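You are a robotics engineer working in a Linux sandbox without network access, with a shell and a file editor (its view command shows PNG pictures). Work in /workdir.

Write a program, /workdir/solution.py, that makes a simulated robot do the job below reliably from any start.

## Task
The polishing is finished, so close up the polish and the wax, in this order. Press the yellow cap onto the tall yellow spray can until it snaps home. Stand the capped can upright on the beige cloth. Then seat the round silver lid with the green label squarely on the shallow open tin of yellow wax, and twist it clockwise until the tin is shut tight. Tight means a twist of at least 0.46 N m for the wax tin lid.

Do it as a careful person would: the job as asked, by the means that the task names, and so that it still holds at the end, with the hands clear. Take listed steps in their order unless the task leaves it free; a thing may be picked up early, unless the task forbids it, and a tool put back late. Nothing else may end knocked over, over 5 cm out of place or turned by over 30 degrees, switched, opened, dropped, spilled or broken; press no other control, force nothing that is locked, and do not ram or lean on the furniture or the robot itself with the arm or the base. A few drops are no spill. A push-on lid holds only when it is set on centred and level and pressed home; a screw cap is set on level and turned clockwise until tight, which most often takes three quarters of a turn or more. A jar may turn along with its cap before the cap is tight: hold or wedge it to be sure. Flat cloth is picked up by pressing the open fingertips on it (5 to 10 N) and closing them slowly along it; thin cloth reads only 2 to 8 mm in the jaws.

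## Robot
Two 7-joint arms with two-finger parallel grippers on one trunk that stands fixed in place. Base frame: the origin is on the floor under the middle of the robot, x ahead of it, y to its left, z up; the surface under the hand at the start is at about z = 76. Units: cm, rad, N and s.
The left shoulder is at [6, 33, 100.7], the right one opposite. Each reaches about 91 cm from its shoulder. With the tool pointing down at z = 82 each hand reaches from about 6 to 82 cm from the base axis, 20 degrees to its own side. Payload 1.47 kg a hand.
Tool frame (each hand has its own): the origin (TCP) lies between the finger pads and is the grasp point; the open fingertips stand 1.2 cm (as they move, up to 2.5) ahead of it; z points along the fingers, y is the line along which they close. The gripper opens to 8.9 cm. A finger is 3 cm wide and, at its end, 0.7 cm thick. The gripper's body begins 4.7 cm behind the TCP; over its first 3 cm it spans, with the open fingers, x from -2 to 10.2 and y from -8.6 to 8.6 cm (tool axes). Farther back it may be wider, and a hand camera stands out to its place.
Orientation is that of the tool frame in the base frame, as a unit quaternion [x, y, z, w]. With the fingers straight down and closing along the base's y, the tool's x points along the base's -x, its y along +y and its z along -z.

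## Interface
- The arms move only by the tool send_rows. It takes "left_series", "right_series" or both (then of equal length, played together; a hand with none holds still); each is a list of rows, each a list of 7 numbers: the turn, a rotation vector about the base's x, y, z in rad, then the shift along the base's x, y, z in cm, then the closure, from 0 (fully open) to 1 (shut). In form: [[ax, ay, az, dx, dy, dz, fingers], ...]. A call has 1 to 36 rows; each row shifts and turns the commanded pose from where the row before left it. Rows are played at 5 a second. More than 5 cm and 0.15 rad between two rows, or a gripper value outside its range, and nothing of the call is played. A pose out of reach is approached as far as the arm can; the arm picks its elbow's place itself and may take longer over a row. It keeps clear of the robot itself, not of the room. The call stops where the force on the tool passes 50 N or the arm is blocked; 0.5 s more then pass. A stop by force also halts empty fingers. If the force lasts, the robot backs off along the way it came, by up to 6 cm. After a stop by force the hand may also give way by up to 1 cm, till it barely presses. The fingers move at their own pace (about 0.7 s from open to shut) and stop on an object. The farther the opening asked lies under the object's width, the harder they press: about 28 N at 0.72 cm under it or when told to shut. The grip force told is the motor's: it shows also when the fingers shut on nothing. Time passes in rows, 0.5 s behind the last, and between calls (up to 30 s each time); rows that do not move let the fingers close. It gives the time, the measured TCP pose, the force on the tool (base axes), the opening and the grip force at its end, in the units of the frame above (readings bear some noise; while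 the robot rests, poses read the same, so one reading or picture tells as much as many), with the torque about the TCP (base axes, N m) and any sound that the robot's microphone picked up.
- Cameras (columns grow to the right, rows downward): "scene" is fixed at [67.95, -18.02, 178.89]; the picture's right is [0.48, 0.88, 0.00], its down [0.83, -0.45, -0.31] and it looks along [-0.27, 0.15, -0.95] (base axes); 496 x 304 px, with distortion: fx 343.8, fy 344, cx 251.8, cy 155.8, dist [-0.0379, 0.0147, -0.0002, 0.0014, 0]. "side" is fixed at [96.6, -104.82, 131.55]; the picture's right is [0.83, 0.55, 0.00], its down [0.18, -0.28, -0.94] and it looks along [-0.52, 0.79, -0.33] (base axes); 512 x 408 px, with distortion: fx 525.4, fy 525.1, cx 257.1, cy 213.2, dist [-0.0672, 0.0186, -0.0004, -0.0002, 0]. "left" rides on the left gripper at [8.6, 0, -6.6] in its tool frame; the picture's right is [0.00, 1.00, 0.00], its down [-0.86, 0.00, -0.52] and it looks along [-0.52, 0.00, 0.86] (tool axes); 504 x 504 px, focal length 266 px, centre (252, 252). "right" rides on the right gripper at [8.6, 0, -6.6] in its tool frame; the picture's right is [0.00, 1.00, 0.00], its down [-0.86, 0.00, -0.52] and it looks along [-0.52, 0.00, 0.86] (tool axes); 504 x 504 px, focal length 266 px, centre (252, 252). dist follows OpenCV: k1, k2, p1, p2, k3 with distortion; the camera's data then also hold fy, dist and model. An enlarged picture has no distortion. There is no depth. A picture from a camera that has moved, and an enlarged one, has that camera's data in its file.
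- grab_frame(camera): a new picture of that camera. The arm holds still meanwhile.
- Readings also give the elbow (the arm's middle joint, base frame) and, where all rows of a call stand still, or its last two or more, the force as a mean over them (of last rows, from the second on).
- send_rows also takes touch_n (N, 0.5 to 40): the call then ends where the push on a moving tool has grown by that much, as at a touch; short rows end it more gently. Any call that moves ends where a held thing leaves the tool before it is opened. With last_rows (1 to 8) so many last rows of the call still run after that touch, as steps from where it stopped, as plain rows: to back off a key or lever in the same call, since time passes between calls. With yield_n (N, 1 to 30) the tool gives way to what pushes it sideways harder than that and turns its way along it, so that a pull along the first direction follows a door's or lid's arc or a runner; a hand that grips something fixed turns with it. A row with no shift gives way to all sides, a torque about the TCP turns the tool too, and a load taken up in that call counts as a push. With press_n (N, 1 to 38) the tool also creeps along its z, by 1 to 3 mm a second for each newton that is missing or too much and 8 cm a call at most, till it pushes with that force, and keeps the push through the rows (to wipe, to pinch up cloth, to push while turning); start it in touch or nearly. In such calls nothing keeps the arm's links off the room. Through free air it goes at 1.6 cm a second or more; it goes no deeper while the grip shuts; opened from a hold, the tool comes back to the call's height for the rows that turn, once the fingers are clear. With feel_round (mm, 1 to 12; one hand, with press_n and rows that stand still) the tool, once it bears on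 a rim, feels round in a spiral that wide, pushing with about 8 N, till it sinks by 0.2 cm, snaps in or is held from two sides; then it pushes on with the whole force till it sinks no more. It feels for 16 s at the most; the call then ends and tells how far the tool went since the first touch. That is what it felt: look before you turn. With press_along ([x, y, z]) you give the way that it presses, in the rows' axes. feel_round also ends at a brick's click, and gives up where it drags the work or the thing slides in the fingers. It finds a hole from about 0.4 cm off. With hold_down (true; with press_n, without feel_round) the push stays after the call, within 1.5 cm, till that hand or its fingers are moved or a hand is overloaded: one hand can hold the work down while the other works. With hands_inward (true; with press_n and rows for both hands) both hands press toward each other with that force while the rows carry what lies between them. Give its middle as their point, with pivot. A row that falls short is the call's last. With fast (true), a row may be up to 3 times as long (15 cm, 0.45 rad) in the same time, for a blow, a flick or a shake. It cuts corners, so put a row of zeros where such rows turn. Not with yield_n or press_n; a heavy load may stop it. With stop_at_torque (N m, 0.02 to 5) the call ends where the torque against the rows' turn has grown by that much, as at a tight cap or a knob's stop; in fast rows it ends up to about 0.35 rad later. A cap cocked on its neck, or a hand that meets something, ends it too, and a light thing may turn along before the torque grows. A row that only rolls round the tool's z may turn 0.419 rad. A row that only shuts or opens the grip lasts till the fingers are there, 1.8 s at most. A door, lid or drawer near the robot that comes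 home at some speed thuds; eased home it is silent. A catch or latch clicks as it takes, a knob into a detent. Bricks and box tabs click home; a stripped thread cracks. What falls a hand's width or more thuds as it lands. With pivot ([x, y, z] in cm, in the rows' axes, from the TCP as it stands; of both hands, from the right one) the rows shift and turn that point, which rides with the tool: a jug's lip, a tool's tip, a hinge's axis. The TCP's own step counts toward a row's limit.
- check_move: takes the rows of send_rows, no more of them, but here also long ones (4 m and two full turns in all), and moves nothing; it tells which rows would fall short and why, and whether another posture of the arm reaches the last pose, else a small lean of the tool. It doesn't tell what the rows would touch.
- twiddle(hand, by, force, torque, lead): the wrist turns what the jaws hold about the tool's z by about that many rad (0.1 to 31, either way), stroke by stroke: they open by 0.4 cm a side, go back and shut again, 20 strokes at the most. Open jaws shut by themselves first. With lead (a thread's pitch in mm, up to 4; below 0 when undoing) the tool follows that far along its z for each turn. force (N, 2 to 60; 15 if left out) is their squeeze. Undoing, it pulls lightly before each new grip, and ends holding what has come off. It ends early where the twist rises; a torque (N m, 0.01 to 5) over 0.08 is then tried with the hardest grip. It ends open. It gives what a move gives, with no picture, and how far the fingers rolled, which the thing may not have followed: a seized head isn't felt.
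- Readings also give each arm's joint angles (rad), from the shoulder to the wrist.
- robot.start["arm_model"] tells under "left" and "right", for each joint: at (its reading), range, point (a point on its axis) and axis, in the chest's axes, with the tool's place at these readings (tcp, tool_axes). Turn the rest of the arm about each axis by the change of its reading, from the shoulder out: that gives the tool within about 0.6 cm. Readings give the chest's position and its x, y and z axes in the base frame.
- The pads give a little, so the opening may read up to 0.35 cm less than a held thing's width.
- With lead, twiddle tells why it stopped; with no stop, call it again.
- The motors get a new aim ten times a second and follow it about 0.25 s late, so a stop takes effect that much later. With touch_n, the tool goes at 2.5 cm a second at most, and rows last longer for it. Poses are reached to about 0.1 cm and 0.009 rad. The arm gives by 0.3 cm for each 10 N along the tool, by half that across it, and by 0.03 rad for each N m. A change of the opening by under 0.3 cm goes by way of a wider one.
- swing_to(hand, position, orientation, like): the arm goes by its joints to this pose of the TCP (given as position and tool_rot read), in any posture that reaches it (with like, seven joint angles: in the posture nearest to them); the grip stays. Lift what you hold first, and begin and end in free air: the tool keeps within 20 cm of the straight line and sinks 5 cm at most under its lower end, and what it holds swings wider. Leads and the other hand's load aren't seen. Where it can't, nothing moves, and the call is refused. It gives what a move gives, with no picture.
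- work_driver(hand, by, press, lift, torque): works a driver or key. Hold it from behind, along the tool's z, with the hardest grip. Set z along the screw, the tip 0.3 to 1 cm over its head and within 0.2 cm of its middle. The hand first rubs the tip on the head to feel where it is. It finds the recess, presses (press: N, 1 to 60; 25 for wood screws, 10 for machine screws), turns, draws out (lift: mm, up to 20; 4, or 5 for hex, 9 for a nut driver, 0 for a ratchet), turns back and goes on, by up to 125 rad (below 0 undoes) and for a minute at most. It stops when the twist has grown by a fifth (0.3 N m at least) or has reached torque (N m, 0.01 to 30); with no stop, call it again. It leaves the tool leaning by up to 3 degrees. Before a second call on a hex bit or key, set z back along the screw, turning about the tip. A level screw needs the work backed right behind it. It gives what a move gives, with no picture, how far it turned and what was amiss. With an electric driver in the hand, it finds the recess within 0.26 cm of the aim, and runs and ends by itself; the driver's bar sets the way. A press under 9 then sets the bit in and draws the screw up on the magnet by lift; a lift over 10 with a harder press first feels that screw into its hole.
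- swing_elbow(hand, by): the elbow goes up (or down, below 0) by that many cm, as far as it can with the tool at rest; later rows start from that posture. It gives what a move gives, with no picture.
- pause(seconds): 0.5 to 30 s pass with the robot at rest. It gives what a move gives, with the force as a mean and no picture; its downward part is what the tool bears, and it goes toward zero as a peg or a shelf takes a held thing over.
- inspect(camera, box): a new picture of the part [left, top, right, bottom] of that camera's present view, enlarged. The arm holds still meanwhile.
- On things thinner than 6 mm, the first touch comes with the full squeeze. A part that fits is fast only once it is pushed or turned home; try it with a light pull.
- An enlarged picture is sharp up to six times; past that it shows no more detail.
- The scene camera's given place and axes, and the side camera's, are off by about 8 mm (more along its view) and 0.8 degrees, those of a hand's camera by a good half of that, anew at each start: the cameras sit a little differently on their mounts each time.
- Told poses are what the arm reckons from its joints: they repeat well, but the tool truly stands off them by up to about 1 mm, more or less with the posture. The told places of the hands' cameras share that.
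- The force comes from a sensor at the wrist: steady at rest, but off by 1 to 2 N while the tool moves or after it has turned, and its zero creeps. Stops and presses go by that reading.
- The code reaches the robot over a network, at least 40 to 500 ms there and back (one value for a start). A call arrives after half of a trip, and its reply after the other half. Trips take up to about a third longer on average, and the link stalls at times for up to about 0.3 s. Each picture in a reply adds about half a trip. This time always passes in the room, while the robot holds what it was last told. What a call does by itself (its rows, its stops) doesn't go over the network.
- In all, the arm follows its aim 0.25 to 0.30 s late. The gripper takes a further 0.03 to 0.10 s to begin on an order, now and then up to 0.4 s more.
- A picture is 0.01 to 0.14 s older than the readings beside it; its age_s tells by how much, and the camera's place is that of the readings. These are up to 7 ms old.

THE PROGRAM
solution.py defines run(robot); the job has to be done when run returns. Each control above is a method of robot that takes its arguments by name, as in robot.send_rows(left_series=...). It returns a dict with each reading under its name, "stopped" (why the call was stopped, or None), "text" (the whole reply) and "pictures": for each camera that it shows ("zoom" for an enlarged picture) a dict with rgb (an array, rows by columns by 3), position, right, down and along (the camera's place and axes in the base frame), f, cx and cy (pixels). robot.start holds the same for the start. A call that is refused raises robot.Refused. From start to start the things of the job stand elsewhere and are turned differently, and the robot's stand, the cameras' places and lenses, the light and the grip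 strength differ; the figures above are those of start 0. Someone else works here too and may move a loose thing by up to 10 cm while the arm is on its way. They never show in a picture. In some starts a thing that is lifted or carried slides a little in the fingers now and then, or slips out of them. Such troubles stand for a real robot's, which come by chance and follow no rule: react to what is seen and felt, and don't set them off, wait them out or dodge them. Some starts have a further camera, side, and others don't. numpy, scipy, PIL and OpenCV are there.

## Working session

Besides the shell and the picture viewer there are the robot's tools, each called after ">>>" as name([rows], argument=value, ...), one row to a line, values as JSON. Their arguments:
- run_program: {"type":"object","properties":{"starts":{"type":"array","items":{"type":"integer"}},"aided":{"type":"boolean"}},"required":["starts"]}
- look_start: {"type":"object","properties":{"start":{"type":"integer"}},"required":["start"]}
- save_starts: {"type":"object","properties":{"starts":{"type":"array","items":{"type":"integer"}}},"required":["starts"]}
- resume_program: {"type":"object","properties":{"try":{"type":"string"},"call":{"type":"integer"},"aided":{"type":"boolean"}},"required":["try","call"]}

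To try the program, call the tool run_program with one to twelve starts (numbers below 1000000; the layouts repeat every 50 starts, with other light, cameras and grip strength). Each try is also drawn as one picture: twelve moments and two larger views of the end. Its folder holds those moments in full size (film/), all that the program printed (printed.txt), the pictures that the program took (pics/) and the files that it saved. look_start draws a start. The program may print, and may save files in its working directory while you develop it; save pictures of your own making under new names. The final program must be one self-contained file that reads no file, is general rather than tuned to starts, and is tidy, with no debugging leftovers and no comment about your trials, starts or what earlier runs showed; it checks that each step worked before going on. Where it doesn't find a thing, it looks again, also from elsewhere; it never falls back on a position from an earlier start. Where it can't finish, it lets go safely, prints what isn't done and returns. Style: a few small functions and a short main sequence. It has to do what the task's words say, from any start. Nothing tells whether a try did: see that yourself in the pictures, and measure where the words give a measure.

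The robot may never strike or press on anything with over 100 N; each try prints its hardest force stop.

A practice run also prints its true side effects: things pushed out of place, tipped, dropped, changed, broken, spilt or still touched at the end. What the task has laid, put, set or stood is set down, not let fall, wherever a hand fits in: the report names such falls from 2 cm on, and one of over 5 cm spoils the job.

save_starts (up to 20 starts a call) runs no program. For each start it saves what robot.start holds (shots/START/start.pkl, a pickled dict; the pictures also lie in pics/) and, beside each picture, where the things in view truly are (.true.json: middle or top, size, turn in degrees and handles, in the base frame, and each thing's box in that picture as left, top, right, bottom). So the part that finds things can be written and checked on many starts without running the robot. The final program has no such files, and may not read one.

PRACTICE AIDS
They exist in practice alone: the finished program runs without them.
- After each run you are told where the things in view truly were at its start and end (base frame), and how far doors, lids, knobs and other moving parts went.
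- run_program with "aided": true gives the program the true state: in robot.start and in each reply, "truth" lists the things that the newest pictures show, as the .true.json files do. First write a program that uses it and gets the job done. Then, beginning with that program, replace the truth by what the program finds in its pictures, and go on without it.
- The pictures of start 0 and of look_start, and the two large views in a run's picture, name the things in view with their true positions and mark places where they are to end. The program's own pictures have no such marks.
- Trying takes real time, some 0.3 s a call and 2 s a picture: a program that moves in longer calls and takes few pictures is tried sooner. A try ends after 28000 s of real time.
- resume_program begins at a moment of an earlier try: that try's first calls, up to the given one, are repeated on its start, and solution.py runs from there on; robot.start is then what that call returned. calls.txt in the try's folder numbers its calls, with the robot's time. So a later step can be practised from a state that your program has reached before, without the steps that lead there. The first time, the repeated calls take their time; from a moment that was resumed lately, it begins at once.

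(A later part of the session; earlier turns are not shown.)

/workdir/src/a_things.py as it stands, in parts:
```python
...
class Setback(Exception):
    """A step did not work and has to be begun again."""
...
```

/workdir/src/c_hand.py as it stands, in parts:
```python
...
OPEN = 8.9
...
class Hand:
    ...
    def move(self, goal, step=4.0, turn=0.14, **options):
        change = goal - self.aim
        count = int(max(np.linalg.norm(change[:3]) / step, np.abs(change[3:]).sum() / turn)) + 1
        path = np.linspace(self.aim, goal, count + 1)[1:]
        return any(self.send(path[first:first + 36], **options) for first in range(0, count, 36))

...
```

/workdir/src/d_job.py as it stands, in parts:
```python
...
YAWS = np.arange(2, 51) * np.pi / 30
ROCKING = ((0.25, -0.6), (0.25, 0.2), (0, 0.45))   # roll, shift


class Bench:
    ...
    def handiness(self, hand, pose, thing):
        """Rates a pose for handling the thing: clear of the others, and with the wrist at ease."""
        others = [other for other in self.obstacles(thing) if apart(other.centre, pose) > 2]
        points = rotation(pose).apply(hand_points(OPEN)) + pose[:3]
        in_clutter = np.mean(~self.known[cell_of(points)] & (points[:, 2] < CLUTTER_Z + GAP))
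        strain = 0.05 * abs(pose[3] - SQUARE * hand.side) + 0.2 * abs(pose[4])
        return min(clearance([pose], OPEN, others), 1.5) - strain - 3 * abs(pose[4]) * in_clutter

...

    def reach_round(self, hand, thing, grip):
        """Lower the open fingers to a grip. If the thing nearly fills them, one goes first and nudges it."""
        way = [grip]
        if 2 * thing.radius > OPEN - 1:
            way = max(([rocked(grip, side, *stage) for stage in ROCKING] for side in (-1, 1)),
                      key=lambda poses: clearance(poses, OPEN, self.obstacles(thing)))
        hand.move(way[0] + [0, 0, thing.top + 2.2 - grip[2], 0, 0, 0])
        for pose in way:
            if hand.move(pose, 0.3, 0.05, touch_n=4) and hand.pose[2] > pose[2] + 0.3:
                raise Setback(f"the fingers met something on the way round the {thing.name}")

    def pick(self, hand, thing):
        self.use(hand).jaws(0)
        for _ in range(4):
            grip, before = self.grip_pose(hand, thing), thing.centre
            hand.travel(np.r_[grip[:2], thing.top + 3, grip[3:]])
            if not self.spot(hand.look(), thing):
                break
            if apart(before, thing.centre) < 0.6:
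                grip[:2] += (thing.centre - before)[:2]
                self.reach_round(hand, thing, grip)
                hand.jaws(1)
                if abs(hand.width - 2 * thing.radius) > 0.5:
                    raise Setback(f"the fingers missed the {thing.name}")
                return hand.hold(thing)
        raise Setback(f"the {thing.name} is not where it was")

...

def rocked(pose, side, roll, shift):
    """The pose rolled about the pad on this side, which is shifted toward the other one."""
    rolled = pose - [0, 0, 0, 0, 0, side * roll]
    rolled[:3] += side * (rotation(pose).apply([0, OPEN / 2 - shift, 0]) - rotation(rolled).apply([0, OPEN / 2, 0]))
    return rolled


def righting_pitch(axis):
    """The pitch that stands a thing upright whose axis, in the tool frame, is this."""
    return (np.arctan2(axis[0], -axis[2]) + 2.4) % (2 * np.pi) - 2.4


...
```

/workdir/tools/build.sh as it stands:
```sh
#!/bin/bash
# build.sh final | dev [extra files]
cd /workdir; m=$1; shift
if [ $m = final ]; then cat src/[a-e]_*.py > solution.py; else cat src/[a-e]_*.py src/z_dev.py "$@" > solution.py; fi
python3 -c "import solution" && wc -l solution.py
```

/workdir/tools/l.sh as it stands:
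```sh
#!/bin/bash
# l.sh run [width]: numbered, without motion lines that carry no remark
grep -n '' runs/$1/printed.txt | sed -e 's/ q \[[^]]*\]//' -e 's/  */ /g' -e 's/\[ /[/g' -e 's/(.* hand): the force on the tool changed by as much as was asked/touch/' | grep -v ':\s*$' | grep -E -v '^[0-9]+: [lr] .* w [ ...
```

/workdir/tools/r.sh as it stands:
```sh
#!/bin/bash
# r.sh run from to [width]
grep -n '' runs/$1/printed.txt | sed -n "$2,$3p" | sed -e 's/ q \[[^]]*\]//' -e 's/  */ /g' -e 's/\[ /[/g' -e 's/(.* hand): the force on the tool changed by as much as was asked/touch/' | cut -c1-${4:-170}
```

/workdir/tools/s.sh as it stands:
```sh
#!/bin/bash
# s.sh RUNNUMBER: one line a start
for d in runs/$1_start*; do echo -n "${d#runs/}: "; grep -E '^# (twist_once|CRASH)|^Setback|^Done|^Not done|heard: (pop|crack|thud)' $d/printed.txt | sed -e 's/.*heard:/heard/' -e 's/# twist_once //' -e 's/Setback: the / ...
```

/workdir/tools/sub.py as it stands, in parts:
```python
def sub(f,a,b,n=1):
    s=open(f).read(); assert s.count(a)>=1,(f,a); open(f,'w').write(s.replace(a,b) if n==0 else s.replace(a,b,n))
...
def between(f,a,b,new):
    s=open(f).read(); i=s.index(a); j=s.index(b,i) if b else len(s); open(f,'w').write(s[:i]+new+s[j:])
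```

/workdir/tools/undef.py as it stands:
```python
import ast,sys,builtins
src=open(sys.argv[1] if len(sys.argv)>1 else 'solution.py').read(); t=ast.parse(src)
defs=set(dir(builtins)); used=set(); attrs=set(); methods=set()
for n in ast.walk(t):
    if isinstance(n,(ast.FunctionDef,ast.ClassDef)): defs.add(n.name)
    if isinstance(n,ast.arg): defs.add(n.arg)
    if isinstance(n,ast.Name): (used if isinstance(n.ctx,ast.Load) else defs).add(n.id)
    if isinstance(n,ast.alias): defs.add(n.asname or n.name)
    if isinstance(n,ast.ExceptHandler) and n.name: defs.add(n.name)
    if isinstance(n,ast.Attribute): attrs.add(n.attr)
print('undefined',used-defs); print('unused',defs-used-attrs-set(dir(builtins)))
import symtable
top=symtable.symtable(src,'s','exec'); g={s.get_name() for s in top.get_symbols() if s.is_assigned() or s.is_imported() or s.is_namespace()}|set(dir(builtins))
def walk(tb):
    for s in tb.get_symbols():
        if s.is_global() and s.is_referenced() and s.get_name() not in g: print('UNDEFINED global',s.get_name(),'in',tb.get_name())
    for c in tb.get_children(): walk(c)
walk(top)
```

>>> resume_program(try="025_start53", call=39, aided=true)

```text
start 53: the program ran to its end; ended at 235 s after 130 calls; force stops 0; side effects: none; picture: runs/028_start53/film.png
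truly, at the start (base frame, cm): furniture polish can middle [46.1, 43.3, 85.7], turned 76.0 degrees; polishing cloth middle [61.6, -22.0, 76.8], its own corners [[55.6, -9.0, 76.1], [63.4, -24.1, 76.1], [65.9, -34.9, 76.1], [75.4, -20.9, 76.1]], 70% lying open; wax tin middle [35.9, 1.3, 77.1], turned -46.0 degrees; lid middle [41.0, -15.0, 78.6], turned -90.0 degrees; wax tin lid middle [45.0, 13.0, 83.5], turned -90.0 degrees; maple test block middle [45.0, 13.0, 79.5], turned -90.0 degrees; cross screwdriver middle [59.5, 7.0, 77.5], turned -86.0 degrees
truly, at the end (base frame, cm): furniture polish can middle [46.1, 43.3, 85.7], turned 76.0 degrees; polishing cloth middle [61.6, -22.0, 76.8], its own corners [[55.6, -9.0, 76.1], [63.4, -24.1, 76.1], [65.9, -34.9, 76.1], [75.4, -20.9, 76.1]], 70% lying open; wax tin middle [35.9, 1.3, 77.1], turned -46.0 degrees; wax tin lid middle [45.3, 12.8, 83.5], turned -88.0 degrees; maple test block middle [45.0, 13.0, 79.5], turned -90.0 degrees; cross screwdriver middle [59.5, 7.0, 77.5], turned -86.0 degrees; spare pickup middle [65.5, 12.0, 76.8], turned -90.0 degrees; penlight battery middle [69.0, -1.5, 78.5], turned -90.0 degrees; bench brush middle [61.8, 31.9, 78.3], turned -90.0 degrees; lid middle [41.0, -15.0, 78.6], turned -90.0 degrees; pencil middle [69.5, 30.5, 76.4], turned -81.0 degrees; black test probe middle [77.5, 19.5, 76.5], turned -90.0 degrees; red test probe middle [77.5, 4.5, 76.5], turned -90.0 degrees; guitar end jack plug middle [75.0, -17.9, 76.7], turned 179.0 degrees
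```

```bash
cd /workdir && grep -A8 -E 'PICK|CRASH' runs/028_start53/printed.txt | grep -v '^   r' | grep -v '^--' | sed -e 's/  */ /g' | cut -c1-190
```

```text
# PICK side 0 start [ 0. 0. -0.05] 0 e 0.07 down [0. 0. 0.] 0 held [-0.01 -0.01 -0.12] 1 8.55 False
# PICK rock 0 start [ 0. 0. -0.05] 0 e 0.05 down [0. 0. 0.] 0 held [ 0.04 0.11 -0.15] 0 8.55 False
# PICK side 0.15 start [ 0. 0. -0.05] 0 e 0.18 down [0. 0. 0.] 0 held [-0.02 0.08 -0.17] 0 8.55 False
# PICK rock 0.15 start [ 0. 0. -0.05] 0 e 0.2 down [0.1 0. 0. ] 0 held [ 0.04 -0.07 -0.14] 0 8.55 False
# PICK side -0.15 start [ 0. 0.1 -0.05] 0 e -0.09 down [-0.1 0. 0. ] 0 held [-0.04 0.12 -0.24] 0 8.55 False
# PICK rock -0.15 start [ 0. 0. -0.05] 0 e -0.02 down [0. 0. 0.] 0 held [ 0.02 0. -0.14] 1 8.55 False
# PICK side 0.22 start [ 0. 0. -0.05] 0 e 0.2 down [0.1 0. 0. ] 0 held [ 0.01 -0.01 -0.18] 0 8.55 False
# PICK rock 0.22 start [ 0. 0. -0.05] 0 e 0.3 down [ 0.3 0. -0.4] 9 held [-0.05 -0.08 -0.62] 10 8.6 False
# PICK side -0.22 start [ 0. 0.1 -0.05] 0 e -0.19 down [-0.1 0. 0. ] 0 held [-0.01 -0.02 -0.17] 0 8.55 False
# PICK rock -0.22 start [ 0. 0. -0.05] 0 e -0.12 down [-0.1 0. 0. ] 0 held [-0.01 -0.05 -0.16] 1 8.55 False
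# PICK side 0.3 LOST 0.3299999999999983 [ 0.3 -0.2 0. ] 13
 
```

```bash
cd /workdir && cat > /tmp/p.py <<'E'
import sys; sys.path.insert(0,'tools')
from sub import *
between(D,'    def reach_round(','    def pick(','''    def reach_round(self, hand, thing, grip):
        """Bring the open fingers to a grip; from the side if the thing nearly fills them, so as not to land on it."""
        way = [grip]
        if 2 * thing.radius > OPEN - 1:
            aside = 3.5 * np.array([np.cos(grip[3]), np.sin(grip[3]), 0, 0, 0, 0])
            way.insert(0, max((grip - aside, grip + aside), key=lambda pose: self.handiness(hand, pose, thing)))
        hand.move(np.r_[way[0][:2], thing.top + 2.2, grip[3:]])
        for pose in way:
            if hand.move(pose, 0.3, touch_n=4) and np.abs(hand.pose - pose).max() > 0.3:
                raise Setback(f"the fingers met something on the way round the {thing.name}")

''')
between(D,'def rocked(','def righting_pitch','')
sub(D,'''ROCKING = ((0.25, -0.6), (0.25, 0.2), (0, 0.45))   # roll, shift
''','')
E
cat tools/sub.py; python3 /tmp/p.py; grep -n -A32 "def reach_round" src/d_job.py | head -50; grep -n -B3 -A3 "def righting_pitch" src/d_job.py; bash tools/build.sh dev; python3 tools/undef.py
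```

```text
def sub(f,a,b,n=1):
    s=open(f).read(); assert s.count(a)>=1,(f,a); open(f,'w').write(s.replace(a,b) if n==0 else s.replace(a,b,n))
A,B,C,D,E_,Z=['src/'+n+'.py' for n in ('a_things','b_vision','c_hand','d_job','e_steps','z_dev')]

def between(f,a,b,new):
    s=open(f).read(); i=s.index(a); j=s.index(b,i) if b else len(s); open(f,'w').write(s[:i]+new+s[j:])
137:    def reach_round(self, hand, thing, grip):
138-        """Bring the open fingers to a grip; from the side if the thing nearly fills them, so as not to land on it."""
139-        way = [grip]
140-        if 2 * thing.radius > OPEN - 1:
141-            aside = 3.5 * np.array([np.cos(grip[3]), np.sin(grip[3]), 0, 0, 0, 0])
142-            way.insert(0, max((grip - aside, grip + aside), key=lambda pose: self.handiness(hand, pose, thing)))
143-        hand.move(np.r_[way[0][:2], thing.top + 2.2, grip[3:]])
144-        for pose in way:
145-            if hand.move(pose, 0.3, touch_n=4) and np.abs(hand.pose - pose).max() > 0.3:
146-                raise Setback(f"the fingers met something on the way round the {thing.name}")
147-
148-    def pick(self, hand, thing):
149-        self.use(hand).jaws(0)
150-        for _ in range(4):
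151-            grip, before = self.grip_pose(hand, thing), thing.centre
152-            hand.travel(np.r_[grip[:2], thing.top + 3, grip[3:]])
153-            if not self.spot(hand.look(), thing):
154-                break
155-            if apart(before, thing.centre) < 0.6:
156-                grip[:2] += (thing.centre - before)[:2]
157-                self.reach_round(hand, thing, grip)
158-                hand.jaws(1)
159-                if abs(hand.width - 2 * thing.radius) > 0.5:
160-                    raise Setback(f"the fingers missed the {thing.name}")
161-                return hand.hold(thing)
162-        raise Setback(f"the {thing.name} is not where it was")
163-
164-    def chart(self, views):
165-        """Note where the bench is bare, or will be once the things of the job are taken away."""
166-        for view, thing in product(views, self.obstacles()):
167-            view.hide_thing(thing, 1.5)
168-        points = np.dstack([CELLS, np.full(CELLS.shape[:2], BENCH)])
169-        bare = np.array([view.sample("bare", view.project(points))[..., 0] for view in views])
296-    return np.vstack([start[:2], way[1:-1], goal[:2]])
297-
298-
299:def righting_pitch(axis):
300-    """The pitch that stands a thing upright whose axis, in the tool frame, is this."""
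301-    return (np.arctan2(axis[0], -axis[2]) + 2.4) % (2 * np.pi) - 2.4
302-
1112 solution.py
undefined set()
unused {'__getattr__', '__init__', '_'}
UNDEFINED global self in top
```

>>> run_program(starts=[54,57,60,61,62,63,64,65,66,67,68,69], aided=true)

```text
start 54: the program ran to its end; ended at 537 s after 302 calls; force stops 0; side effects: none; picture: runs/029_start54/film.png
truly, at the start (base frame, cm): furniture polish can middle [45.4, 28.2, 85.7], turned 175.0 degrees; polishing cloth middle [66.6, -22.0, 76.8], its own corners [[60.5, -9.0, 76.1], [68.4, -24.1, 76.1], [70.9, -34.9, 76.1], [80.4, -20.9, 76.1]], 70% lying open; wax tin middle [47.1, -25.4, 77.1], turned 86.0 degrees; wax tin lid middle [50.0, 13.0, 83.5], turned -90.0 degrees; maple test block middle [50.0, 13.0, 79.5], turned -90.0 degrees; lid middle [46.0, -15.0, 78.6], turned -90.0 degrees
truly, at the end (base frame, cm): furniture polish can middle [68.0, -22.8, 85.9], turned 174.0 degrees; polishing cloth middle [66.6, -22.0, 76.6], its own corners [[60.6, -8.9, 76.1], [68.1, -24.2, 76.0], [70.9, -34.9, 76.1], [80.4, -20.9, 76.3]], 70% lying open; wax tin middle [47.5, -25.4, 77.1], turned 82.0 degrees; wax tin lid middle [47.5, -25.4, 78.1], turned 177.0 degrees; lid middle [67.9, -22.5, 95.1], turned -91.0 degrees
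truly, parts that move: first tuning key turns from 0 (shut) to 360 (open) degrees: 0 at the start, 0 to 0 on the way, 0 at the end; second tuning key turns from 0 (shut) to 360 (open) degrees: 0 at the start, 0 to 0 on the way, 0 at the end; third tuning key turns from 0 (shut) to 360 (open) degrees: 0 at the start, 0 to 0 on the way, 0 at the end; fourth tuning key turns from 0 (shut) to 360 (open) degrees: -0 at the start, -0 to -0 on the way, -0 at the end; fifth tuning key turns from 0 (shut) to 360 (open) degrees: 0 at the start, 0 to 0 on the way, 0 at the end; guitar volume knob turns from 0 (shut) to 270 (open) degrees: 270 at the start, 270 to 270 on the way, 270 at the end

start 57: the program ran to its end; ended at 484 s after 251 calls; force stops 0; side effects: none; picture: runs/029_start57/film.png
truly, at the start (base frame, cm): furniture polish can middle [47.5, 41.3, 85.7], turned 20.0 degrees; polishing cloth middle [66.6, -27.0, 76.8], its own corners [[60.5, -14.0, 76.1], [68.4, -29.1, 76.1], [70.8, -39.9, 76.1], [80.4, -25.9, 76.1]], 70% lying open; wax tin middle [43.6, -10.1, 77.1], turned 37.0 degrees; lid middle [46.0, -20.0, 78.6], turned -90.0 degrees; wax tin lid middle [50.0, 8.0, 83.5], turned -90.0 degrees; maple test block middle [50.0, 8.0, 79.5], turned -90.0 degrees
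truly, at the end (base frame, cm): furniture polish can middle [68.5, -28.3, 85.9], turned 21.0 degrees; polishing cloth middle [66.6, -27.0, 76.5], its own corners [[60.6, -13.9, 76.1], [68.1, -29.2, 76.0], [70.9, -39.9, 76.1], [80.4, -25.8, 76.3]], 70% lying open; wax tin middle [44.0, -9.7, 77.1], turned 24.0 degrees; lid middle [68.4, -28.1, 95.1], turned -92.0 degrees; wax tin lid middle [44.0, -9.7, 78.1], turned 145.0 degrees
truly, parts that move: tools drawer slides from 0 (shut) to 400 (open) mm: 0 at the start, 0 to 0 on the way, 0 at the end; second tuning key turns from 0 (shut) to 360 (open) degrees: 0 at the start, 0 to 0 on the way, 0 at the end; third tuning key turns from 0 (shut) to 360 (open) degrees: 0 at the start, 0 to 0 on the way, 0 at the end; fourth tuning key turns from 0 (shut) to 360 (open) degrees: -0 at the start, -0 to -0 on the way, -0 at the end; fifth tuning key turns from 0 (shut) to 360 (open) degrees: 0 at the start, 0 to 0 on the way, 0 at the end; first tuning key turns from 0 (shut) to 360 (open) degrees: 0 at the start, 0 to 0 on the way, 0 at the end

start 60: the program ran to its end; ended at 448 s after 247 calls; force stops 0; side effects: none; picture: runs/029_start60/film.png
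truly, at the start (base frame, cm): furniture polish can middle [55.3, 21.8, 85.7], turned 171.0 degrees; polishing cloth middle [61.6, -32.0, 76.8], its own corners [[55.5, -19.0, 76.1], [63.4, -34.1, 76.1], [65.8, -44.9, 76.1], [75.4, -30.9, 76.1]], 70% lying open; wax tin middle [34.4, -4.3, 77.1], turned 2.0 degrees; wax tin lid middle [45.0, 3.0, 83.5], turned -90.0 degrees; lid middle [41.0, -25.0, 78.6], turned -90.0 degrees; maple test block middle [45.0, 3.0, 79.5], turned -90.0 degrees; cross screwdriver middle [59.5, -3.0, 77.5], turned -86.0 degrees; penlight battery middle [69.0, -11.5, 78.5], turned -90.0 degrees
truly, at the end (base frame, cm): furniture polish can middle [63.0, -32.8, 85.9], turned 171.0 degrees; polishing cloth middle [61.6, -32.0, 76.6], its own corners [[55.6, -18.9, 76.1], [63.2, -34.1, 76.0], [65.9, -44.9, 76.1], [75.4, -30.9, 76.2]], 70% lying open; wax tin middle [34.6, -4.3, 77.1], turned -5.0 degrees; lid middle [62.9, -32.6, 95.1], turned -101.0 degrees; wax tin lid middle [34.6, -4.3, 78.1], turned 159.0 degrees
truly, parts that move: second tuning key turns from 0 (shut) to 360 (open) degrees: 0 at the start, 0 to 0 on the way, 0 at the end; third tuning key turns from 0 (shut) to 360 (open) degrees: 0 at the start, 0 to 0 on the way, 0 at the end; first tuning key turns from 0 (shut) to 360 (open) degrees: 0 at the start, 0 to 0 on the way, 0 at the end; fourth tuning key turns from 0 (shut) to 360 (open) degrees: -0 at the start, -0 to -0 on the way, -0 at the end; fifth tuning key turns from 0 (shut) to 360 (open) degrees: 0 at the start, 0 to 0 on the way, 0 at the end

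start 61: the program ran to its end; ended at 478 s after 221 calls; force stops 0; side effects: none; picture: runs/029_start61/film.png
truly, at the start (base frame, cm): furniture polish can middle [33.7, 15.3, 85.7], turned -138.0 degrees; polishing cloth middle [61.6, -22.0, 76.8], its own corners [[55.6, -9.0, 76.1], [63.4, -24.1, 76.1], [65.9, -34.9, 76.1], [75.4, -20.9, 76.1]], 70% lying open; wax tin middle [35.6, -3.2, 77.1], turned -108.0 degrees; wax tin lid middle [45.0, 13.0, 83.5], turned -90.0 degrees; maple test block middle [45.0, 13.0, 79.5], turned -90.0 degrees; lid middle [41.0, -15.0, 78.6], turned -90.0 degrees; cross screwdriver middle [59.5, 7.0, 77.5], turned -86.0 degrees
truly, at the end (base frame, cm): furniture polish can middle [62.9, -22.8, 85.9], turned -138.0 degrees; polishing cloth middle [61.6, -22.0, 76.6], its own corners [[55.6, -8.9, 76.1], [63.1, -24.2, 76.0], [65.9, -34.9, 76.1], [75.4, -20.8, 76.3]], 69% lying open; wax tin middle [35.9, -3.0, 77.1], turned -116.0 degrees; lid middle [62.9, -22.6, 95.1], turned -90.0 degrees; wax tin lid middle [35.9, -3.0, 78.1], turned 161.0 degrees; guitar neck middle [63.9, -45.7, 78.7], turned -90.0 degrees
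truly, parts that move: first tuning key turns from 0 (shut) to 360 (open) degrees: 0 at the start, 0 to 0 on the way, 0 at the end; second tuning key turns from 0 (shut) to 360 (open) degrees: 0 at the start, 0 to 0 on the way, 0 at the end; third tuning key turns from 0 (shut) to 360 (open) degrees: 0 at the start, 0 to 0 on the way, 0 at the end; fourth tuning key turns from 0 (shut) to 360 (open) degrees: -0 at the start, -0 to -0 on the way, -0 at the end; fifth tuning key turns from 0 (shut) to 360 (open) degrees: 0 at the start, 0 to 0 on the way, 0 at the end

start 62: the program ran to its end; ended at 682 s after 362 calls; force stops 0; side effects: none; picture: runs/029_start62/film.png
truly, at the start (base frame, cm): furniture polish can middle [37.4, 25.7, 85.7], turned 92.0 degrees; polishing cloth middle [56.6, -32.0, 76.8], its own corners [[50.5, -19.0, 76.1], [58.4, -34.1, 76.1], [60.8, -44.9, 76.1], [70.4, -30.9, 76.1]], 70% lying open; wax tin middle [40.7, -9.5, 77.1], turned 79.0 degrees; wax tin lid middle [40.0, 3.0, 83.5], turned -90.0 degrees; maple test block middle [40.0, 3.0, 79.5], turned -90.0 degrees; lid middle [36.0, -25.0, 78.6], turned -90.0 degrees; bench brush middle [56.8, 21.9, 78.3], turned -90.0 degrees; cross screwdriver middle [54.5, -3.0, 77.5], turned -86.0 degrees; spare pickup middle [60.5, 2.0, 76.8], turned -90.0 degrees; pencil middle [64.5, 20.5, 76.4], turned -81.0 degrees; penlight battery middle [64.0, -11.5, 78.5], turned -90.0 degrees
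truly, at the end (base frame, cm): furniture polish can middle [58.1, -32.6, 85.9], turned 99.0 degrees; polishing cloth middle [56.6, -32.0, 76.6], its own corners [[50.6, -18.9, 76.1], [58.2, -34.1, 76.0], [60.9, -44.9, 76.1], [70.4, -30.9, 76.2]], 70% lying open; wax tin middle [46.0, -7.0, 77.1], turned 65.0 degrees; lid middle [58.0, -32.4, 95.1], turned -91.0 degrees; wax tin lid middle [46.0, -7.0, 78.1], turned -29.0 degrees
truly, parts that move: first tuning key turns from 0 (shut) to 360 (open) degrees: 0 at the start, 0 to 0 on the way, 0 at the end; third tuning key turns from 0 (shut) to 360 (open) degrees: 0 at the start, 0 to 0 on the way, 0 at the end; fourth tuning key turns from 0 (shut) to 360 (open) degrees: -0 at the start, -0 to -0 on the way, -0 at the end; fifth tuning key turns from 0 (shut) to 360 (open) degrees: 0 at the start, 0 to 0 on the way, 0 at the end; second tuning key turns from 0 (shut) to 360 (open) degrees: 0 at the start, 0 to 0 on the way, 0 at the end

start 63: the program ran to its end; ended at 773 s after 439 calls; force stops 0; side effects: none; picture: runs/029_start63/film.png
truly, at the start (base frame, cm): furniture polish can middle [40.2, 15.2, 85.7], turned 145.0 degrees; polishing cloth middle [66.6, -27.0, 76.8], its own corners [[60.5, -14.0, 76.1], [68.4, -29.1, 76.1], [70.8, -39.9, 76.1], [80.4, -25.9, 76.1]], 70% lying open; wax tin middle [45.8, -9.6, 77.1], turned 175.0 degrees; wax tin lid middle [50.0, 8.0, 83.5], turned -90.0 degrees; maple test block middle [50.0, 8.0, 79.5], turned -90.0 degrees; lid middle [46.0, -20.0, 78.6], turned -90.0 degrees
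truly, at the end (base frame, cm): furniture polish can middle [68.2, -28.0, 85.9], turned 146.0 degrees; polishing cloth middle [66.5, -26.9, 76.6], its own corners [[60.7, -13.8, 76.1], [67.9, -29.2, 76.0], [70.8, -39.9, 76.1], [80.4, -25.9, 76.1]], 71% lying open; wax tin middle [46.8, -8.6, 77.1], turned 54.0 degrees; lid middle [68.1, -27.8, 95.1], turned -74.0 degrees
truly, parts that move: first tuning key turns from 0 (shut) to 360 (open) degrees: 0 at the start, 0 to 0 on the way, 0 at the end; second tuning key turns from 0 (shut) to 360 (open) degrees: 0 at the start, 0 to 0 on the way, 0 at the end; third tuning key turns from 0 (shut) to 360 (open) degrees: 0 at the start, 0 to 0 on the way, 0 at the end; fourth tuning key turns from 0 (shut) to 360 (open) degrees: -0 at the start, -0 to -0 on the way, -0 at the end; fifth tuning key turns from 0 (shut) to 360 (open) degrees: 0 at the start, 0 to 0 on the way, 0 at the end

start 64: the program ran to its end; ended at 759 s after 392 calls; force stops 0; side effects: none; picture: runs/029_start64/film.png
truly, at the start (base frame, cm): furniture polish can middle [46.5, 34.1, 85.7], turned 69.0 degrees; polishing cloth middle [61.6, -27.0, 76.8], its own corners [[55.5, -14.0, 76.1], [63.4, -29.1, 76.1], [65.8, -39.9, 76.1], [75.4, -25.9, 76.1]], 70% lying open; wax tin middle [47.9, -4.6, 77.1], turned -17.0 degrees; wax tin lid middle [45.0, 8.0, 83.5], turned -90.0 degrees; lid middle [41.0, -20.0, 78.6], turned -90.0 degrees; maple test block middle [45.0, 8.0, 79.5], turned -90.0 degrees
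truly, at the end (base frame, cm): furniture polish can middle [62.5, -27.7, 85.9], turned 70.0 degrees; polishing cloth middle [61.7, -27.0, 76.5], its own corners [[55.6, -13.9, 76.1], [63.1, -29.2, 76.0], [65.9, -39.9, 76.1], [75.4, -25.9, 76.2]], 70% lying open; wax tin middle [48.2, -4.3, 77.1], turned -30.0 degrees; lid middle [62.3, -27.5, 95.1], turned 102.0 degrees
truly, parts that move: second tuning key turns from 0 (shut) to 360 (open) degrees: 0 at the start, 0 to 0 on the way, 0 at the end; third tuning key turns from 0 (shut) to 360 (open) degrees: 0 at the start, 0 to 0 on the way, 0 at the end; fourth tuning key turns from 0 (shut) to 360 (open) degrees: -0 at the start, -0 to -0 on the way, -0 at the end; first tuning key turns from 0 (shut) to 360 (open) degrees: 0 at the start, 0 to 0 on the way, 0 at the end; fifth tuning key turns from 0 (shut) to 360 (open) degrees: 0 at the start, 0 to 0 on the way, 0 at the end

start 65: the program ran to its end; ended at 474 s after 247 calls; force stops 0; side effects: none; picture: runs/029_start65/film.png
truly, at the start (base frame, cm): furniture polish can middle [48.1, 23.0, 85.7], turned -165.0 degrees; polishing cloth middle [56.6, -27.0, 76.8], its own corners [[50.5, -14.0, 76.1], [58.4, -29.1, 76.1], [60.8, -39.9, 76.1], [70.4, -25.9, 76.1]], 70% lying open; wax tin middle [32.3, -1.6, 77.1], turned -163.0 degrees; wax tin lid middle [40.0, 8.0, 83.5], turned -90.0 degrees; lid middle [36.0, -20.0, 78.6], turned -90.0 degrees; maple test block middle [40.0, 8.0, 79.5], turned -90.0 degrees; cross screwdriver middle [54.5, 2.0, 77.5], turned -86.0 degrees
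truly, at the end (base frame, cm): furniture polish can middle [58.0, -28.2, 85.9], turned -165.0 degrees; polishing cloth middle [56.7, -27.0, 76.5], its own corners [[50.6, -13.9, 76.1], [58.2, -29.1, 76.0], [60.9, -39.9, 76.1], [70.4, -25.9, 76.2]], 70% lying open; wax tin middle [32.7, -1.5, 77.1], turned -171.0 degrees; lid middle [57.9, -28.0, 95.2], turned -91.0 degrees; guitar neck middle [58.9, -50.7, 78.7], turned -90.0 degrees; bench brush middle [56.8, 26.9, 78.3], turned -90.0 degrees
truly, parts that move: third tuning key turns from 0 (shut) to 360 (open) degrees: 0 at the start, 0 to 0 on the way, 0 at the end; first tuning key turns from 0 (shut) to 360 (open) degrees: 0 at the start, 0 to 0 on the way, 0 at the end; second tuning key turns from 0 (shut) to 360 (open) degrees: 0 at the start, 0 to 0 on the way, 0 at the end; fourth tuning key turns from 0 (shut) to 360 (open) degrees: -0 at the start, -0 to -0 on the way, -0 at the end; fifth tuning key turns from 0 (shut) to 360 (open) degrees: 0 at the start, 0 to 0 on the way, 0 at the end

start 66: the program ran to its end; ended at 526 s after 268 calls; force stops 0; side effects: none; picture: runs/029_start66/film.png
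truly, at the start (base frame, cm): furniture polish can middle [45.0, 40.1, 85.7], turned -172.0 degrees; polishing cloth middle [56.6, -32.0, 76.8], its own corners [[50.5, -19.0, 76.1], [58.4, -34.1, 76.1], [60.8, -44.9, 76.1], [70.4, -30.9, 76.1]], 70% lying open; wax tin middle [40.5, -15.5, 77.1], turned 14.0 degrees; wax tin lid middle [40.0, 3.0, 83.5], turned -90.0 degrees; bench brush middle [56.8, 21.9, 78.3], turned -90.0 degrees; maple test block middle [40.0, 3.0, 79.5], turned -90.0 degrees; lid middle [36.0, -25.0, 78.6], turned -90.0 degrees
truly, at the end (base frame, cm): furniture polish can middle [58.0, -32.7, 85.9], turned -171.0 degrees; polishing cloth middle [56.7, -32.0, 76.6], its own corners [[50.6, -18.9, 76.1], [58.2, -34.1, 76.0], [60.9, -44.9, 76.1], [70.4, -30.9, 76.2]], 70% lying open; wax tin middle [40.8, -7.5, 77.1], turned 1.0 degrees; lid middle [57.9, -32.5, 95.1], turned -97.0 degrees; wax tin lid middle [40.8, -7.5, 78.1], turned 136.0 degrees
truly, parts that move: first tuning key turns from 0 (shut) to 360 (open) degrees: 0 at the start, 0 to 0 on the way, 0 at the end; second tuning key turns from 0 (shut) to 360 (open) degrees: 0 at the start, 0 to 0 on the way, 0 at the end; third tuning key turns from 0 (shut) to 360 (open) degrees: 0 at the start, 0 to 0 on the way, 0 at the end; fourth tuning key turns from 0 (shut) to 360 (open) degrees: -0 at the start, -0 to -0 on the way, -0 at the end; fifth tuning key turns from 0 (shut) to 360 (open) degrees: 0 at the start, 0 to 0 on the way, 0 at the end

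start 67: the program ran to its end; ended at 820 s after 368 calls; force stops 0; side effects: polish tipped; picture: runs/029_start67/film.png
truly, at the start (base frame, cm): furniture polish can middle [44.7, 19.8, 85.7], turned 14.0 degrees; polishing cloth middle [61.6, -27.0, 76.8], its own corners [[55.5, -14.0, 76.1], [63.4, -29.1, 76.1], [65.8, -39.9, 76.1], [75.4, -25.9, 76.1]], 70% lying open; wax tin middle [38.3, -8.2, 77.1], turned 136.0 degrees; wax tin lid middle [45.0, 8.0, 83.5], turned -90.0 degrees; maple test block middle [45.0, 8.0, 79.5], turned -90.0 degrees; lid middle [41.0, -20.0, 78.6], turned -90.0 degrees; cross screwdriver middle [59.5, 2.0, 77.5], turned -86.0 degrees; bench brush middle [61.8, 26.9, 78.3], turned -90.0 degrees; spare pickup middle [65.5, 7.0, 76.8], turned -90.0 degrees
truly, at the end (base frame, cm): furniture polish can middle [61.0, -13.9, 78.9], turned 82.0 degrees; polishing cloth middle [61.7, -27.0, 76.8], its own corners [[55.5, -14.0, 76.1], [63.3, -29.1, 76.1], [65.9, -39.9, 76.1], [75.5, -25.9, 76.1]], 70% lying open; wax tin middle [38.3, -8.2, 77.1], turned 136.0 degrees; penlight battery middle [69.0, -6.5, 78.5], turned -90.0 degrees; guitar end jack plug middle [75.0, -23.0, 76.7], turned 179.0 degrees; cross screwdriver middle [58.7, 1.9, 77.5], turned -84.0 degrees; wax tin lid middle [45.0, 8.0, 83.5], turned -90.0 degrees; spare pickup middle [65.5, 7.0, 76.8], turned -90.0 degrees; amp end jack plug middle [82.0, -23.0, 76.7], turned 178.0 degrees; red test probe middle [77.5, -0.5, 76.5], turned -90.0 degrees; maple test block middle [45.0, 8.0, 79.5], turned -90.0 degrees; lid middle [35.1, 11.0, 78.6], turned -151.0 degrees
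truly, parts that move: meter dial turns from 0 (shut) to 110 (open) degrees: 0 at the start, 0 to 0 on the way, 0 at the end

start 68: the program ran to its end; ended at 509 s after 249 calls; force stops 0; side effects: none; picture: runs/029_start68/film.png
truly, at the start (base frame, cm): furniture polish can middle [43.6, 40.2, 85.7], turned 115.0 degrees; polishing cloth middle [66.6, -32.0, 76.8], its own corners [[60.6, -19.0, 76.1], [68.4, -34.1, 76.1], [70.9, -44.9, 76.1], [80.4, -30.9, 76.1]], 70% lying open; wax tin middle [41.5, -11.7, 77.1], turned 28.0 degrees; wax tin lid middle [50.0, 3.0, 83.5], turned -90.0 degrees; lid middle [46.0, -25.0, 78.6], turned -90.0 degrees; maple test block middle [50.0, 3.0, 79.5], turned -90.0 degrees; cross screwdriver middle [64.5, -3.0, 77.5], turned -86.0 degrees
truly, at the end (base frame, cm): furniture polish can middle [68.0, -32.5, 85.9], turned 115.0 degrees; polishing cloth middle [66.6, -32.0, 76.6], its own corners [[60.7, -18.9, 76.1], [68.1, -34.2, 76.0], [70.9, -44.9, 76.1], [80.4, -30.8, 76.3]], 70% lying open; wax tin middle [41.8, -11.5, 77.1], turned 23.0 degrees; lid middle [68.0, -32.3, 95.1], turned -91.0 degrees; wax tin lid middle [41.8, -11.5, 78.1], turned 163.0 degrees
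truly, parts that move: first tuning key turns from 0 (shut) to 360 (open) degrees: 0 at the start, 0 to 0 on the way, 0 at the end; second tuning key turns from 0 (shut) to 360 (open) degrees: 0 at the start, 0 to 0 on the way, 0 at the end; third tuning key turns from 0 (shut) to 360 (open) degrees: 0 at the start, 0 to 0 on the way, 0 at the end; fourth tuning key turns from 0 (shut) to 360 (open) degrees: -0 at the start, -0 to -0 on the way, -0 at the end; fifth tuning key turns from 0 (shut) to 360 (open) degrees: 0 at the start, 0 to 0 on the way, 0 at the end

start 69: the program ran to its end; ended at 410 s after 224 calls; force stops 0; side effects: none; picture: runs/029_start69/film.png
truly, at the start (base frame, cm): furniture polish can middle [49.9, 12.4, 85.7], turned 111.0 degrees; polishing cloth middle [56.6, -32.0, 76.8], its own corners [[50.6, -19.0, 76.1], [58.4, -34.1, 76.1], [60.9, -44.9, 76.1], [70.4, -30.9, 76.1]], 70% lying open; wax tin middle [43.7, -6.7, 77.1], turned -155.0 degrees; wax tin lid middle [40.0, 3.0, 83.5], turned -90.0 degrees; maple test block middle [40.0, 3.0, 79.5], turned -90.0 degrees; lid middle [36.0, -25.0, 78.6], turned -90.0 degrees; bench brush middle [56.8, 21.9, 78.3], turned -90.0 degrees; cross screwdriver middle [54.5, -3.0, 77.5], turned -86.0 degrees
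truly, at the end (base frame, cm): furniture polish can middle [57.9, -33.4, 85.9], turned 111.0 degrees; polishing cloth middle [56.7, -32.0, 76.5], its own corners [[50.6, -18.9, 76.1], [58.2, -34.1, 76.0], [60.9, -44.9, 76.1], [70.4, -30.9, 76.1]], 70% lying open; wax tin middle [44.0, -6.3, 77.1], turned -163.0 degrees; lid middle [57.8, -33.2, 95.3], turned -90.0 degrees; wax tin lid middle [44.0, -6.3, 78.1], turned 152.0 degrees
truly, parts that move: second tuning key turns from 0 (shut) to 360 (open) degrees: 0 at the start, 0 to 0 on the way, 0 at the end; first tuning key turns from 0 (shut) to 360 (open) degrees: 0 at the start, 0 to 0 on the way, 0 at the end; third tuning key turns from 0 (shut) to 360 (open) degrees: 0 at the start, 0 to 0 on the way, 0 at the end; fourth tuning key turns from 0 (shut) to 360 (open) degrees: -0 at the start, -0 to -0 on the way, -0 at the end; fifth tuning key turns from 0 (shut) to 360 (open) degrees: 0 at the start, 0 to 0 on the way, 0 at the end
```

```bash
cd /workdir; bash tools/s.sh 029; grep -c -E "leant on|was blocked" runs/029*/printed.txt | grep -v ':0'
```

```text
029_start54: !tin lid slid in the fingers;0.11;0.67;Done.;
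029_start57: 0.08;0.68;Done.;
029_start60: 0.38;0.71;Done.;
029_start61: 0.27;0.73;Done.;
029_start62: !spray can slipped out of the fingers;!capped can slid in the fingers;!tin lid slid in the fingers;0.06;0.65;Done.;
029_start63: 2 !lid does not sit squarely on the tin;!tin lid met something too high up;5 !fingers met something on the way round the tin lid;Not done: tighten the lid, stand can on cloth;
029_start64: !yellow cap slid in the fingers;2 !capped can slid in the fingers;!capped can slipped out of the fingers;0.20;0.77;Done.;
029_start65: 0.39;0.75;Done.;
029_start66: !spray can slid in the fingers;0.14;0.56;0.80;Done.;
029_start67: heard pop;!cap came off the can;heard pop;!cap came off the can;6 !right arm fell short;Not done: stand can on cloth, tighten the lid, stand can on cloth;
029_start68: 0.34;0.81;Done.;
029_start69: 0.07;0.73;Done.;
runs/029_start54/printed.txt:2
```

```bash
cd /workdir && n=$(grep -n "Setback" runs/029_start63/printed.txt | head -1 | cut -d: -f1); bash tools/r.sh 029_start63 $((n-26)) $n 175; echo ....; bash tools/l.sh 029_start63 175 | awk -F: -v n=$n '$1>n' | head -42
```

```text
110: r 249.4 [39.71 -9.4 102.47 1.89 0. 0. ] f [0.3 0.3 -0.1] t [-0.05 0.05 0. ] w 8.84 0.1
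111: r 250.4 [39.7 -9.4 106.48 1.89 0. 0. ] f [0.2 -0.4 -0.1] t [0.05 0.03 -0.01] w 8.84 0.0
112: r 254.4 [50.08 8.24 106.5 -1.57 -0. -0. ] f [0. 0.1 0.4] t [-0.01 -0.01 0. ] w 8.84 0.1
113: r 262.2 [50.08 8.17 88.83 -1.57 -0. -0. ] f [0.6 0.2 -0.2] t [-0.02 0.09 0. ] w 8.84 0.1 touch_n=8
114: r 263.6 [50.07 8.18 86.92 -1.57 -0. -0. ] f [-0.5 -0.5 0.1] t [0.08 -0.07 0.01] w 8.84 0.0 touch_n=8
115:# spot p54 True [0.94, 0.7] tin lid [50.04 8.22 83.49] tilt 0.0 ERR [0.04 0.22 -0.01] true tilt 0
116: r 264.7 [50.07 11.7 86.11 -1.57 0. -0. ] f [-0.4 0. 0.3] t [0. -0.04 0. ] w 8.84 0.1
117: r 267.1 [50.08 11.76 83.59 -1.57 0. -0. ] f [0.2 0. -0.1] t [0. 0.02 0. ] w 8.84 0.1 touch_n=4
118: r 270.1 [50.16 8.23 83.59 -1.57 0. 0. ] f [0.1 0.1 -0.3] t [-0.01 0.02 -0.01] w 8.84 0.0 touch_n=4
119: r 271.6 [50.03 8.26 83.61 -1.57 0. 0. ] f [0.2 0. 0. ] t [0. 0.03 0. ] w 8.55 25.1
120: r 273.0 [50.02 8.23 87.88 -1.57 -0. -0. ] f [-0.2 0. -0.6] t [0. -0.02 -0.01] w 8.55 24.3
121: r 276.6 [45.86 -9.39 85.83 -0.21 0. 0. ] f [0.3 -0.5 0.1] t [0.04 0.08 0. ] w 8.52 24.3
122:# check_grasp p55 0.92 [-0.04 0.12 0. ] tin lid [45.89 -9.4 85.71] tilt 0.3 ERR [-0.11 0.2 -0.39] true tilt 1
123:# spot p55 True [0.92, 0.98] wax tin [45.84 -9.46 77.1 ] tilt 0.0 ERR [0.04 0.14 0. ] true tilt 0
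124: r 278.1 [45.81 -9.47 85.91 -0.21 0. 0. ] f [0.2 0. 0.3] t [0. 0.04 0.01] w 8.52 24.1
125: r 284.1 [45.88 -9.42 78.53 -0.21 0. 0. ] f [0.2 -0.2 0. ] t [0.03 0.03 0.01] w 8.32 24.5 touch_n=3 stopped in row 27 touch
126: r 285.9 [45.96 -9.37 78.44 -0.21 0. 0. ] f [-0.3 -0.9 6.8] t [-0.16 0.06 0. ] w 8.32 24.6 press_n=7
127: r 291.5 [45.98 -9.24 77.74 -2.5 0. 0. ] f [-1.3 1.9 6.3] t [0.05 -0.1 0.15] w 8.24 24.0 press_n=7
128: r 293.3 [45.96 -9.26 77.74 -2.51 0. -0. ] f [-0.4 0.4 -0.1] t [-0.05 -0.06 0. ] w 8.88 0.1
129: r 296.3 [45.93 -9.42 106.15 -2.51 -0.01 0. ] f [-0.3 0.1 -0.7] t [-0.01 -0.06 -0.01] w 8.88 0.1
130: r 299.6 [38.98 -9.26 111.01 -0.2 0. 0. ] f [0. 0.1 -0.3] t [-0.02 0. 0. ] w 8.88 0.0
131: r 301.1 [43.07 -8.38 107.49 -0.3 0. -0. ] f [-0.4 -0.2 -0.3] t [0.02 -0.07 0. ] w 8.88 0.1
132: r 303.8 [39.87 -11.08 102.5 -1.6 -0. 0. ] f [-0.3 -0.1 -0.2] t [0.01 -0.05 0. ] w 8.88 0.1
133: r 306.8 [49.91 -9.12 102.5 -3.1 -0.01 0. ] f [-0.3 0.3 -0.1] t [-0.04 -0.05 0. ] w 8.88 0.1
134: r 309.5 [39.58 -9.25 102.44 1.88 -0. -0. ] f [-0.6 -0.3 0. ] t [0.04 -0.08 0. ] w 8.88 0.0
135:# examine p60 True [0.54, 0.61] tin lid [46.06 -9.33 78.56] tilt 4.7 ERR [0.16 0.17 -0.04] true tilt 5
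136:Setback: the lid does not sit squarely on the tin
....
148:# examine p65 True [0.5, 0.55] tin lid [46.06 -9.34 78.54] tilt 4.3 ERR [0.16 0.16 -0.06] true tilt 5
154:# spot p66 True [0.5, 0.72] tin lid [46.01 -9.3 78.53] tilt 4.3 ERR [0.11 0.2 -0.07] true tilt 5
161:# check_grasp p67 0.55 [0.35 0.01 -0.07] tin lid [45.5 -9.6 86.09] tilt 1.8 ERR [-0.4 -0. 0.19] true tilt 4
162:# spot p67 True [0.55, 0.97] wax tin [46.06 -9.01 77.1 ] tilt 0.0 ERR [-0.14 0.19 0. ] true tilt 0
164: r 369.1 [46.47 -9.02 79.21 -0.21 -0.07 0. ] f [0. 0. 0.4] t [-0.04 0.02 0. ] w 8.52 24.6 touch_n=3 stopped in row 25 touch
174:# examine p72 True [0.34, 0.62] tin lid [46.47 -8.94 78.42] tilt 10.4 [-0.14 -0.11 0.98] ERR [0.17 0.16 -0.08] true tilt 11
175:Setback: the lid does not sit squarely on the tin
187:# examine p77 True [0.25, 0.63] tin lid [46.43 -8.93 78.32] tilt 10.5 [-0.14 -0.12 0.98] ERR [0.13 0.17 -0.18] true tilt 11
193:# spot p78 True [0.25, 0.86] tin lid [46.41 -8.9 78.35] tilt 10.5 [-0.14 -0.12 0.98] ERR [0.11 0.2 -0.15] true tilt 11
198:# free_spot [60. -6.]
201:# check_grasp p79 0.48 [0.46 -0.05 -0.01] tin lid [60.02 -5.72 79.93] tilt 0.4 ERR [0.02 0.28 0.03] true tilt 0
203: r 452.0 [60.04 -6.28 78.45 -1.57 -0.01 0.01] f [0.2 -0.4 -0.2] t [0.05 0.04 0. ] w 8.28 24.9 touch_n=5 stopped in row 8 touch
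204:Setback: the tin lid met something too high up
205:# free_spot [60. -6.]
208:# check_grasp p80 0.46 [0.46 -0.05 -0.01] tin lid [59.96 -6.04 79.95] tilt 0.4 ERR [0.06 0.36 0.05] true tilt 1
210: r 458.1 [59.96 -6.48 77.85 -1.57 -0.01 -0.01] f [0.1 -0.7 0.6] t [0.1 0.04 0. ] w 8.28 25.0 touch_n=5 stopped in row 9 touch
223:# examine p85 True [0.6, 0.66] tin lid [59.97 -6.22 76.48] tilt 0.0 ERR [0.17 0.18 -0.02] true tilt 0
230:# examine p90 True [0.93, 0.94] wax tin [46.93 -8.47 77.1 ] tilt 0.0 ERR [0.13 0.13 0. ] true tilt 0
236:# spot p91 True [0.93, 0.78] tin lid [59.95 -6.18 76.51] tilt 0.0 ERR [0.15 0.22 0.01] true tilt 0
238: r 518.6 [60.04 -2.77 78.63 -1.57 0. 0. ] f [-0.3 -0.3 1.3] t [0.1 0.02 0.03] w 8.92 0.1 touch_n=4 stopped in row 5 touch
239:Setback: the fingers met something on the way round the tin lid
251:# examine p96 True [0.55, 0.61] tin lid [60. -6.23 76.5 ] tilt 0.0 ERR [0.2 0.17 0. ] true tilt 0
258:# examine p101 True [0.92, 0.94] wax tin [46.95 -8.48 77.1 ] tilt 0.0 ERR [0.15 0.12 0. ] true tilt 0
264:# spot p102 True [0.92, 0.78] tin lid [59.96 -6.19 76.52] tilt 0.0 ERR [0.16 0.21 0.02] true tilt 0
266: r 579.0 [60.06 -2.76 78.61 -1.57 0. 0. ] f [-0.5 -0.7 2. ] t [0.03 -0.07 -0.01] w 8.92 1.0 touch_n=4 stopped in row 5 touch
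267:Setback: the fingers met something on the way round the tin lid
279:# examine p107 True [0.48, 0.49] tin lid [59.97 -6.27 76.44] tilt 0.0 ERR [0.17 0.13 -0.06] true tilt 0
286:# examine p112 True [0.92, 0.95] wax tin [46.94 -8.47 77.1 ] tilt 0.0 ERR [0.14 0.13 0. ] true tilt 0
292:# spot p113 True [0.92, 0.78] tin lid [59.95 -6.21 76.49] tilt 0.0 ERR [0.15 0.19 -0.01] true tilt 0
294: r 640.0 [60.05 -2.74 78.69 -1.57 -0. -0. ] f [-0.3 0.4 1.2] t [-0.06 -0.05 0. ] w 8.88 0.1 touch_n=4 stopped in row 4 touch
295:Setback: the fingers met something on the way round the tin lid
307:# examine p118 True [0.55, 0.6] tin lid [59.98 -6.2 76.47] tilt 0.0 ERR [0.18 0.2 -0.03] true tilt 0
314:# examine p123 True [0.82, 0.86] wax tin [46.93 -8.45 77.1 ] tilt 0.0 ERR [0.13 0.15 0. ] true tilt 0
320:# spot p124 True [0.82, 0.79] tin lid [59.94 -6.17 76.51] tilt 0.0 ERR [0.14 0.23 0.01] true tilt 0
322: r 700.3 [60.02 -2.76 78.64 -1.57 0. 0.01] f [-0.5 -0.1 1.4] t [-0.02 -0.03 -0.01] w 8.88 0.0 touch_n=4 stopped in row 5 touch
323:Setback: the fingers met something on the way round the tin lid
335:# examine p129 True [0.52, 0.59] tin lid [59.98 -6.21 76.53] tilt 0.0 ERR [0.18 0.19 0.03] true tilt 0
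342:# examine p134 True [0.85, 0.87] wax tin [47. -8.46 77.1 ] tilt 0.0 ERR [0.2 0.14 0. ] true tilt 0
348:# spot p135 True [0.85, 0.78] tin lid [59.95 -6.17 76.54] tilt 0.0 ERR [0.15 0.23 0.04] true tilt 0
350: r 760.7 [60.08 -2.77 78.65 -1.57 0. 0. ] f [-0.6 -0.4 2.7] t [-0.02 -0.11 -0.03] w 8.88 0.0 touch_n=4 stopped in row 5 touch
351:Setback: the fingers met something on the way round the tin lid
362:Not done: tighten the lid, stand can on cloth
```

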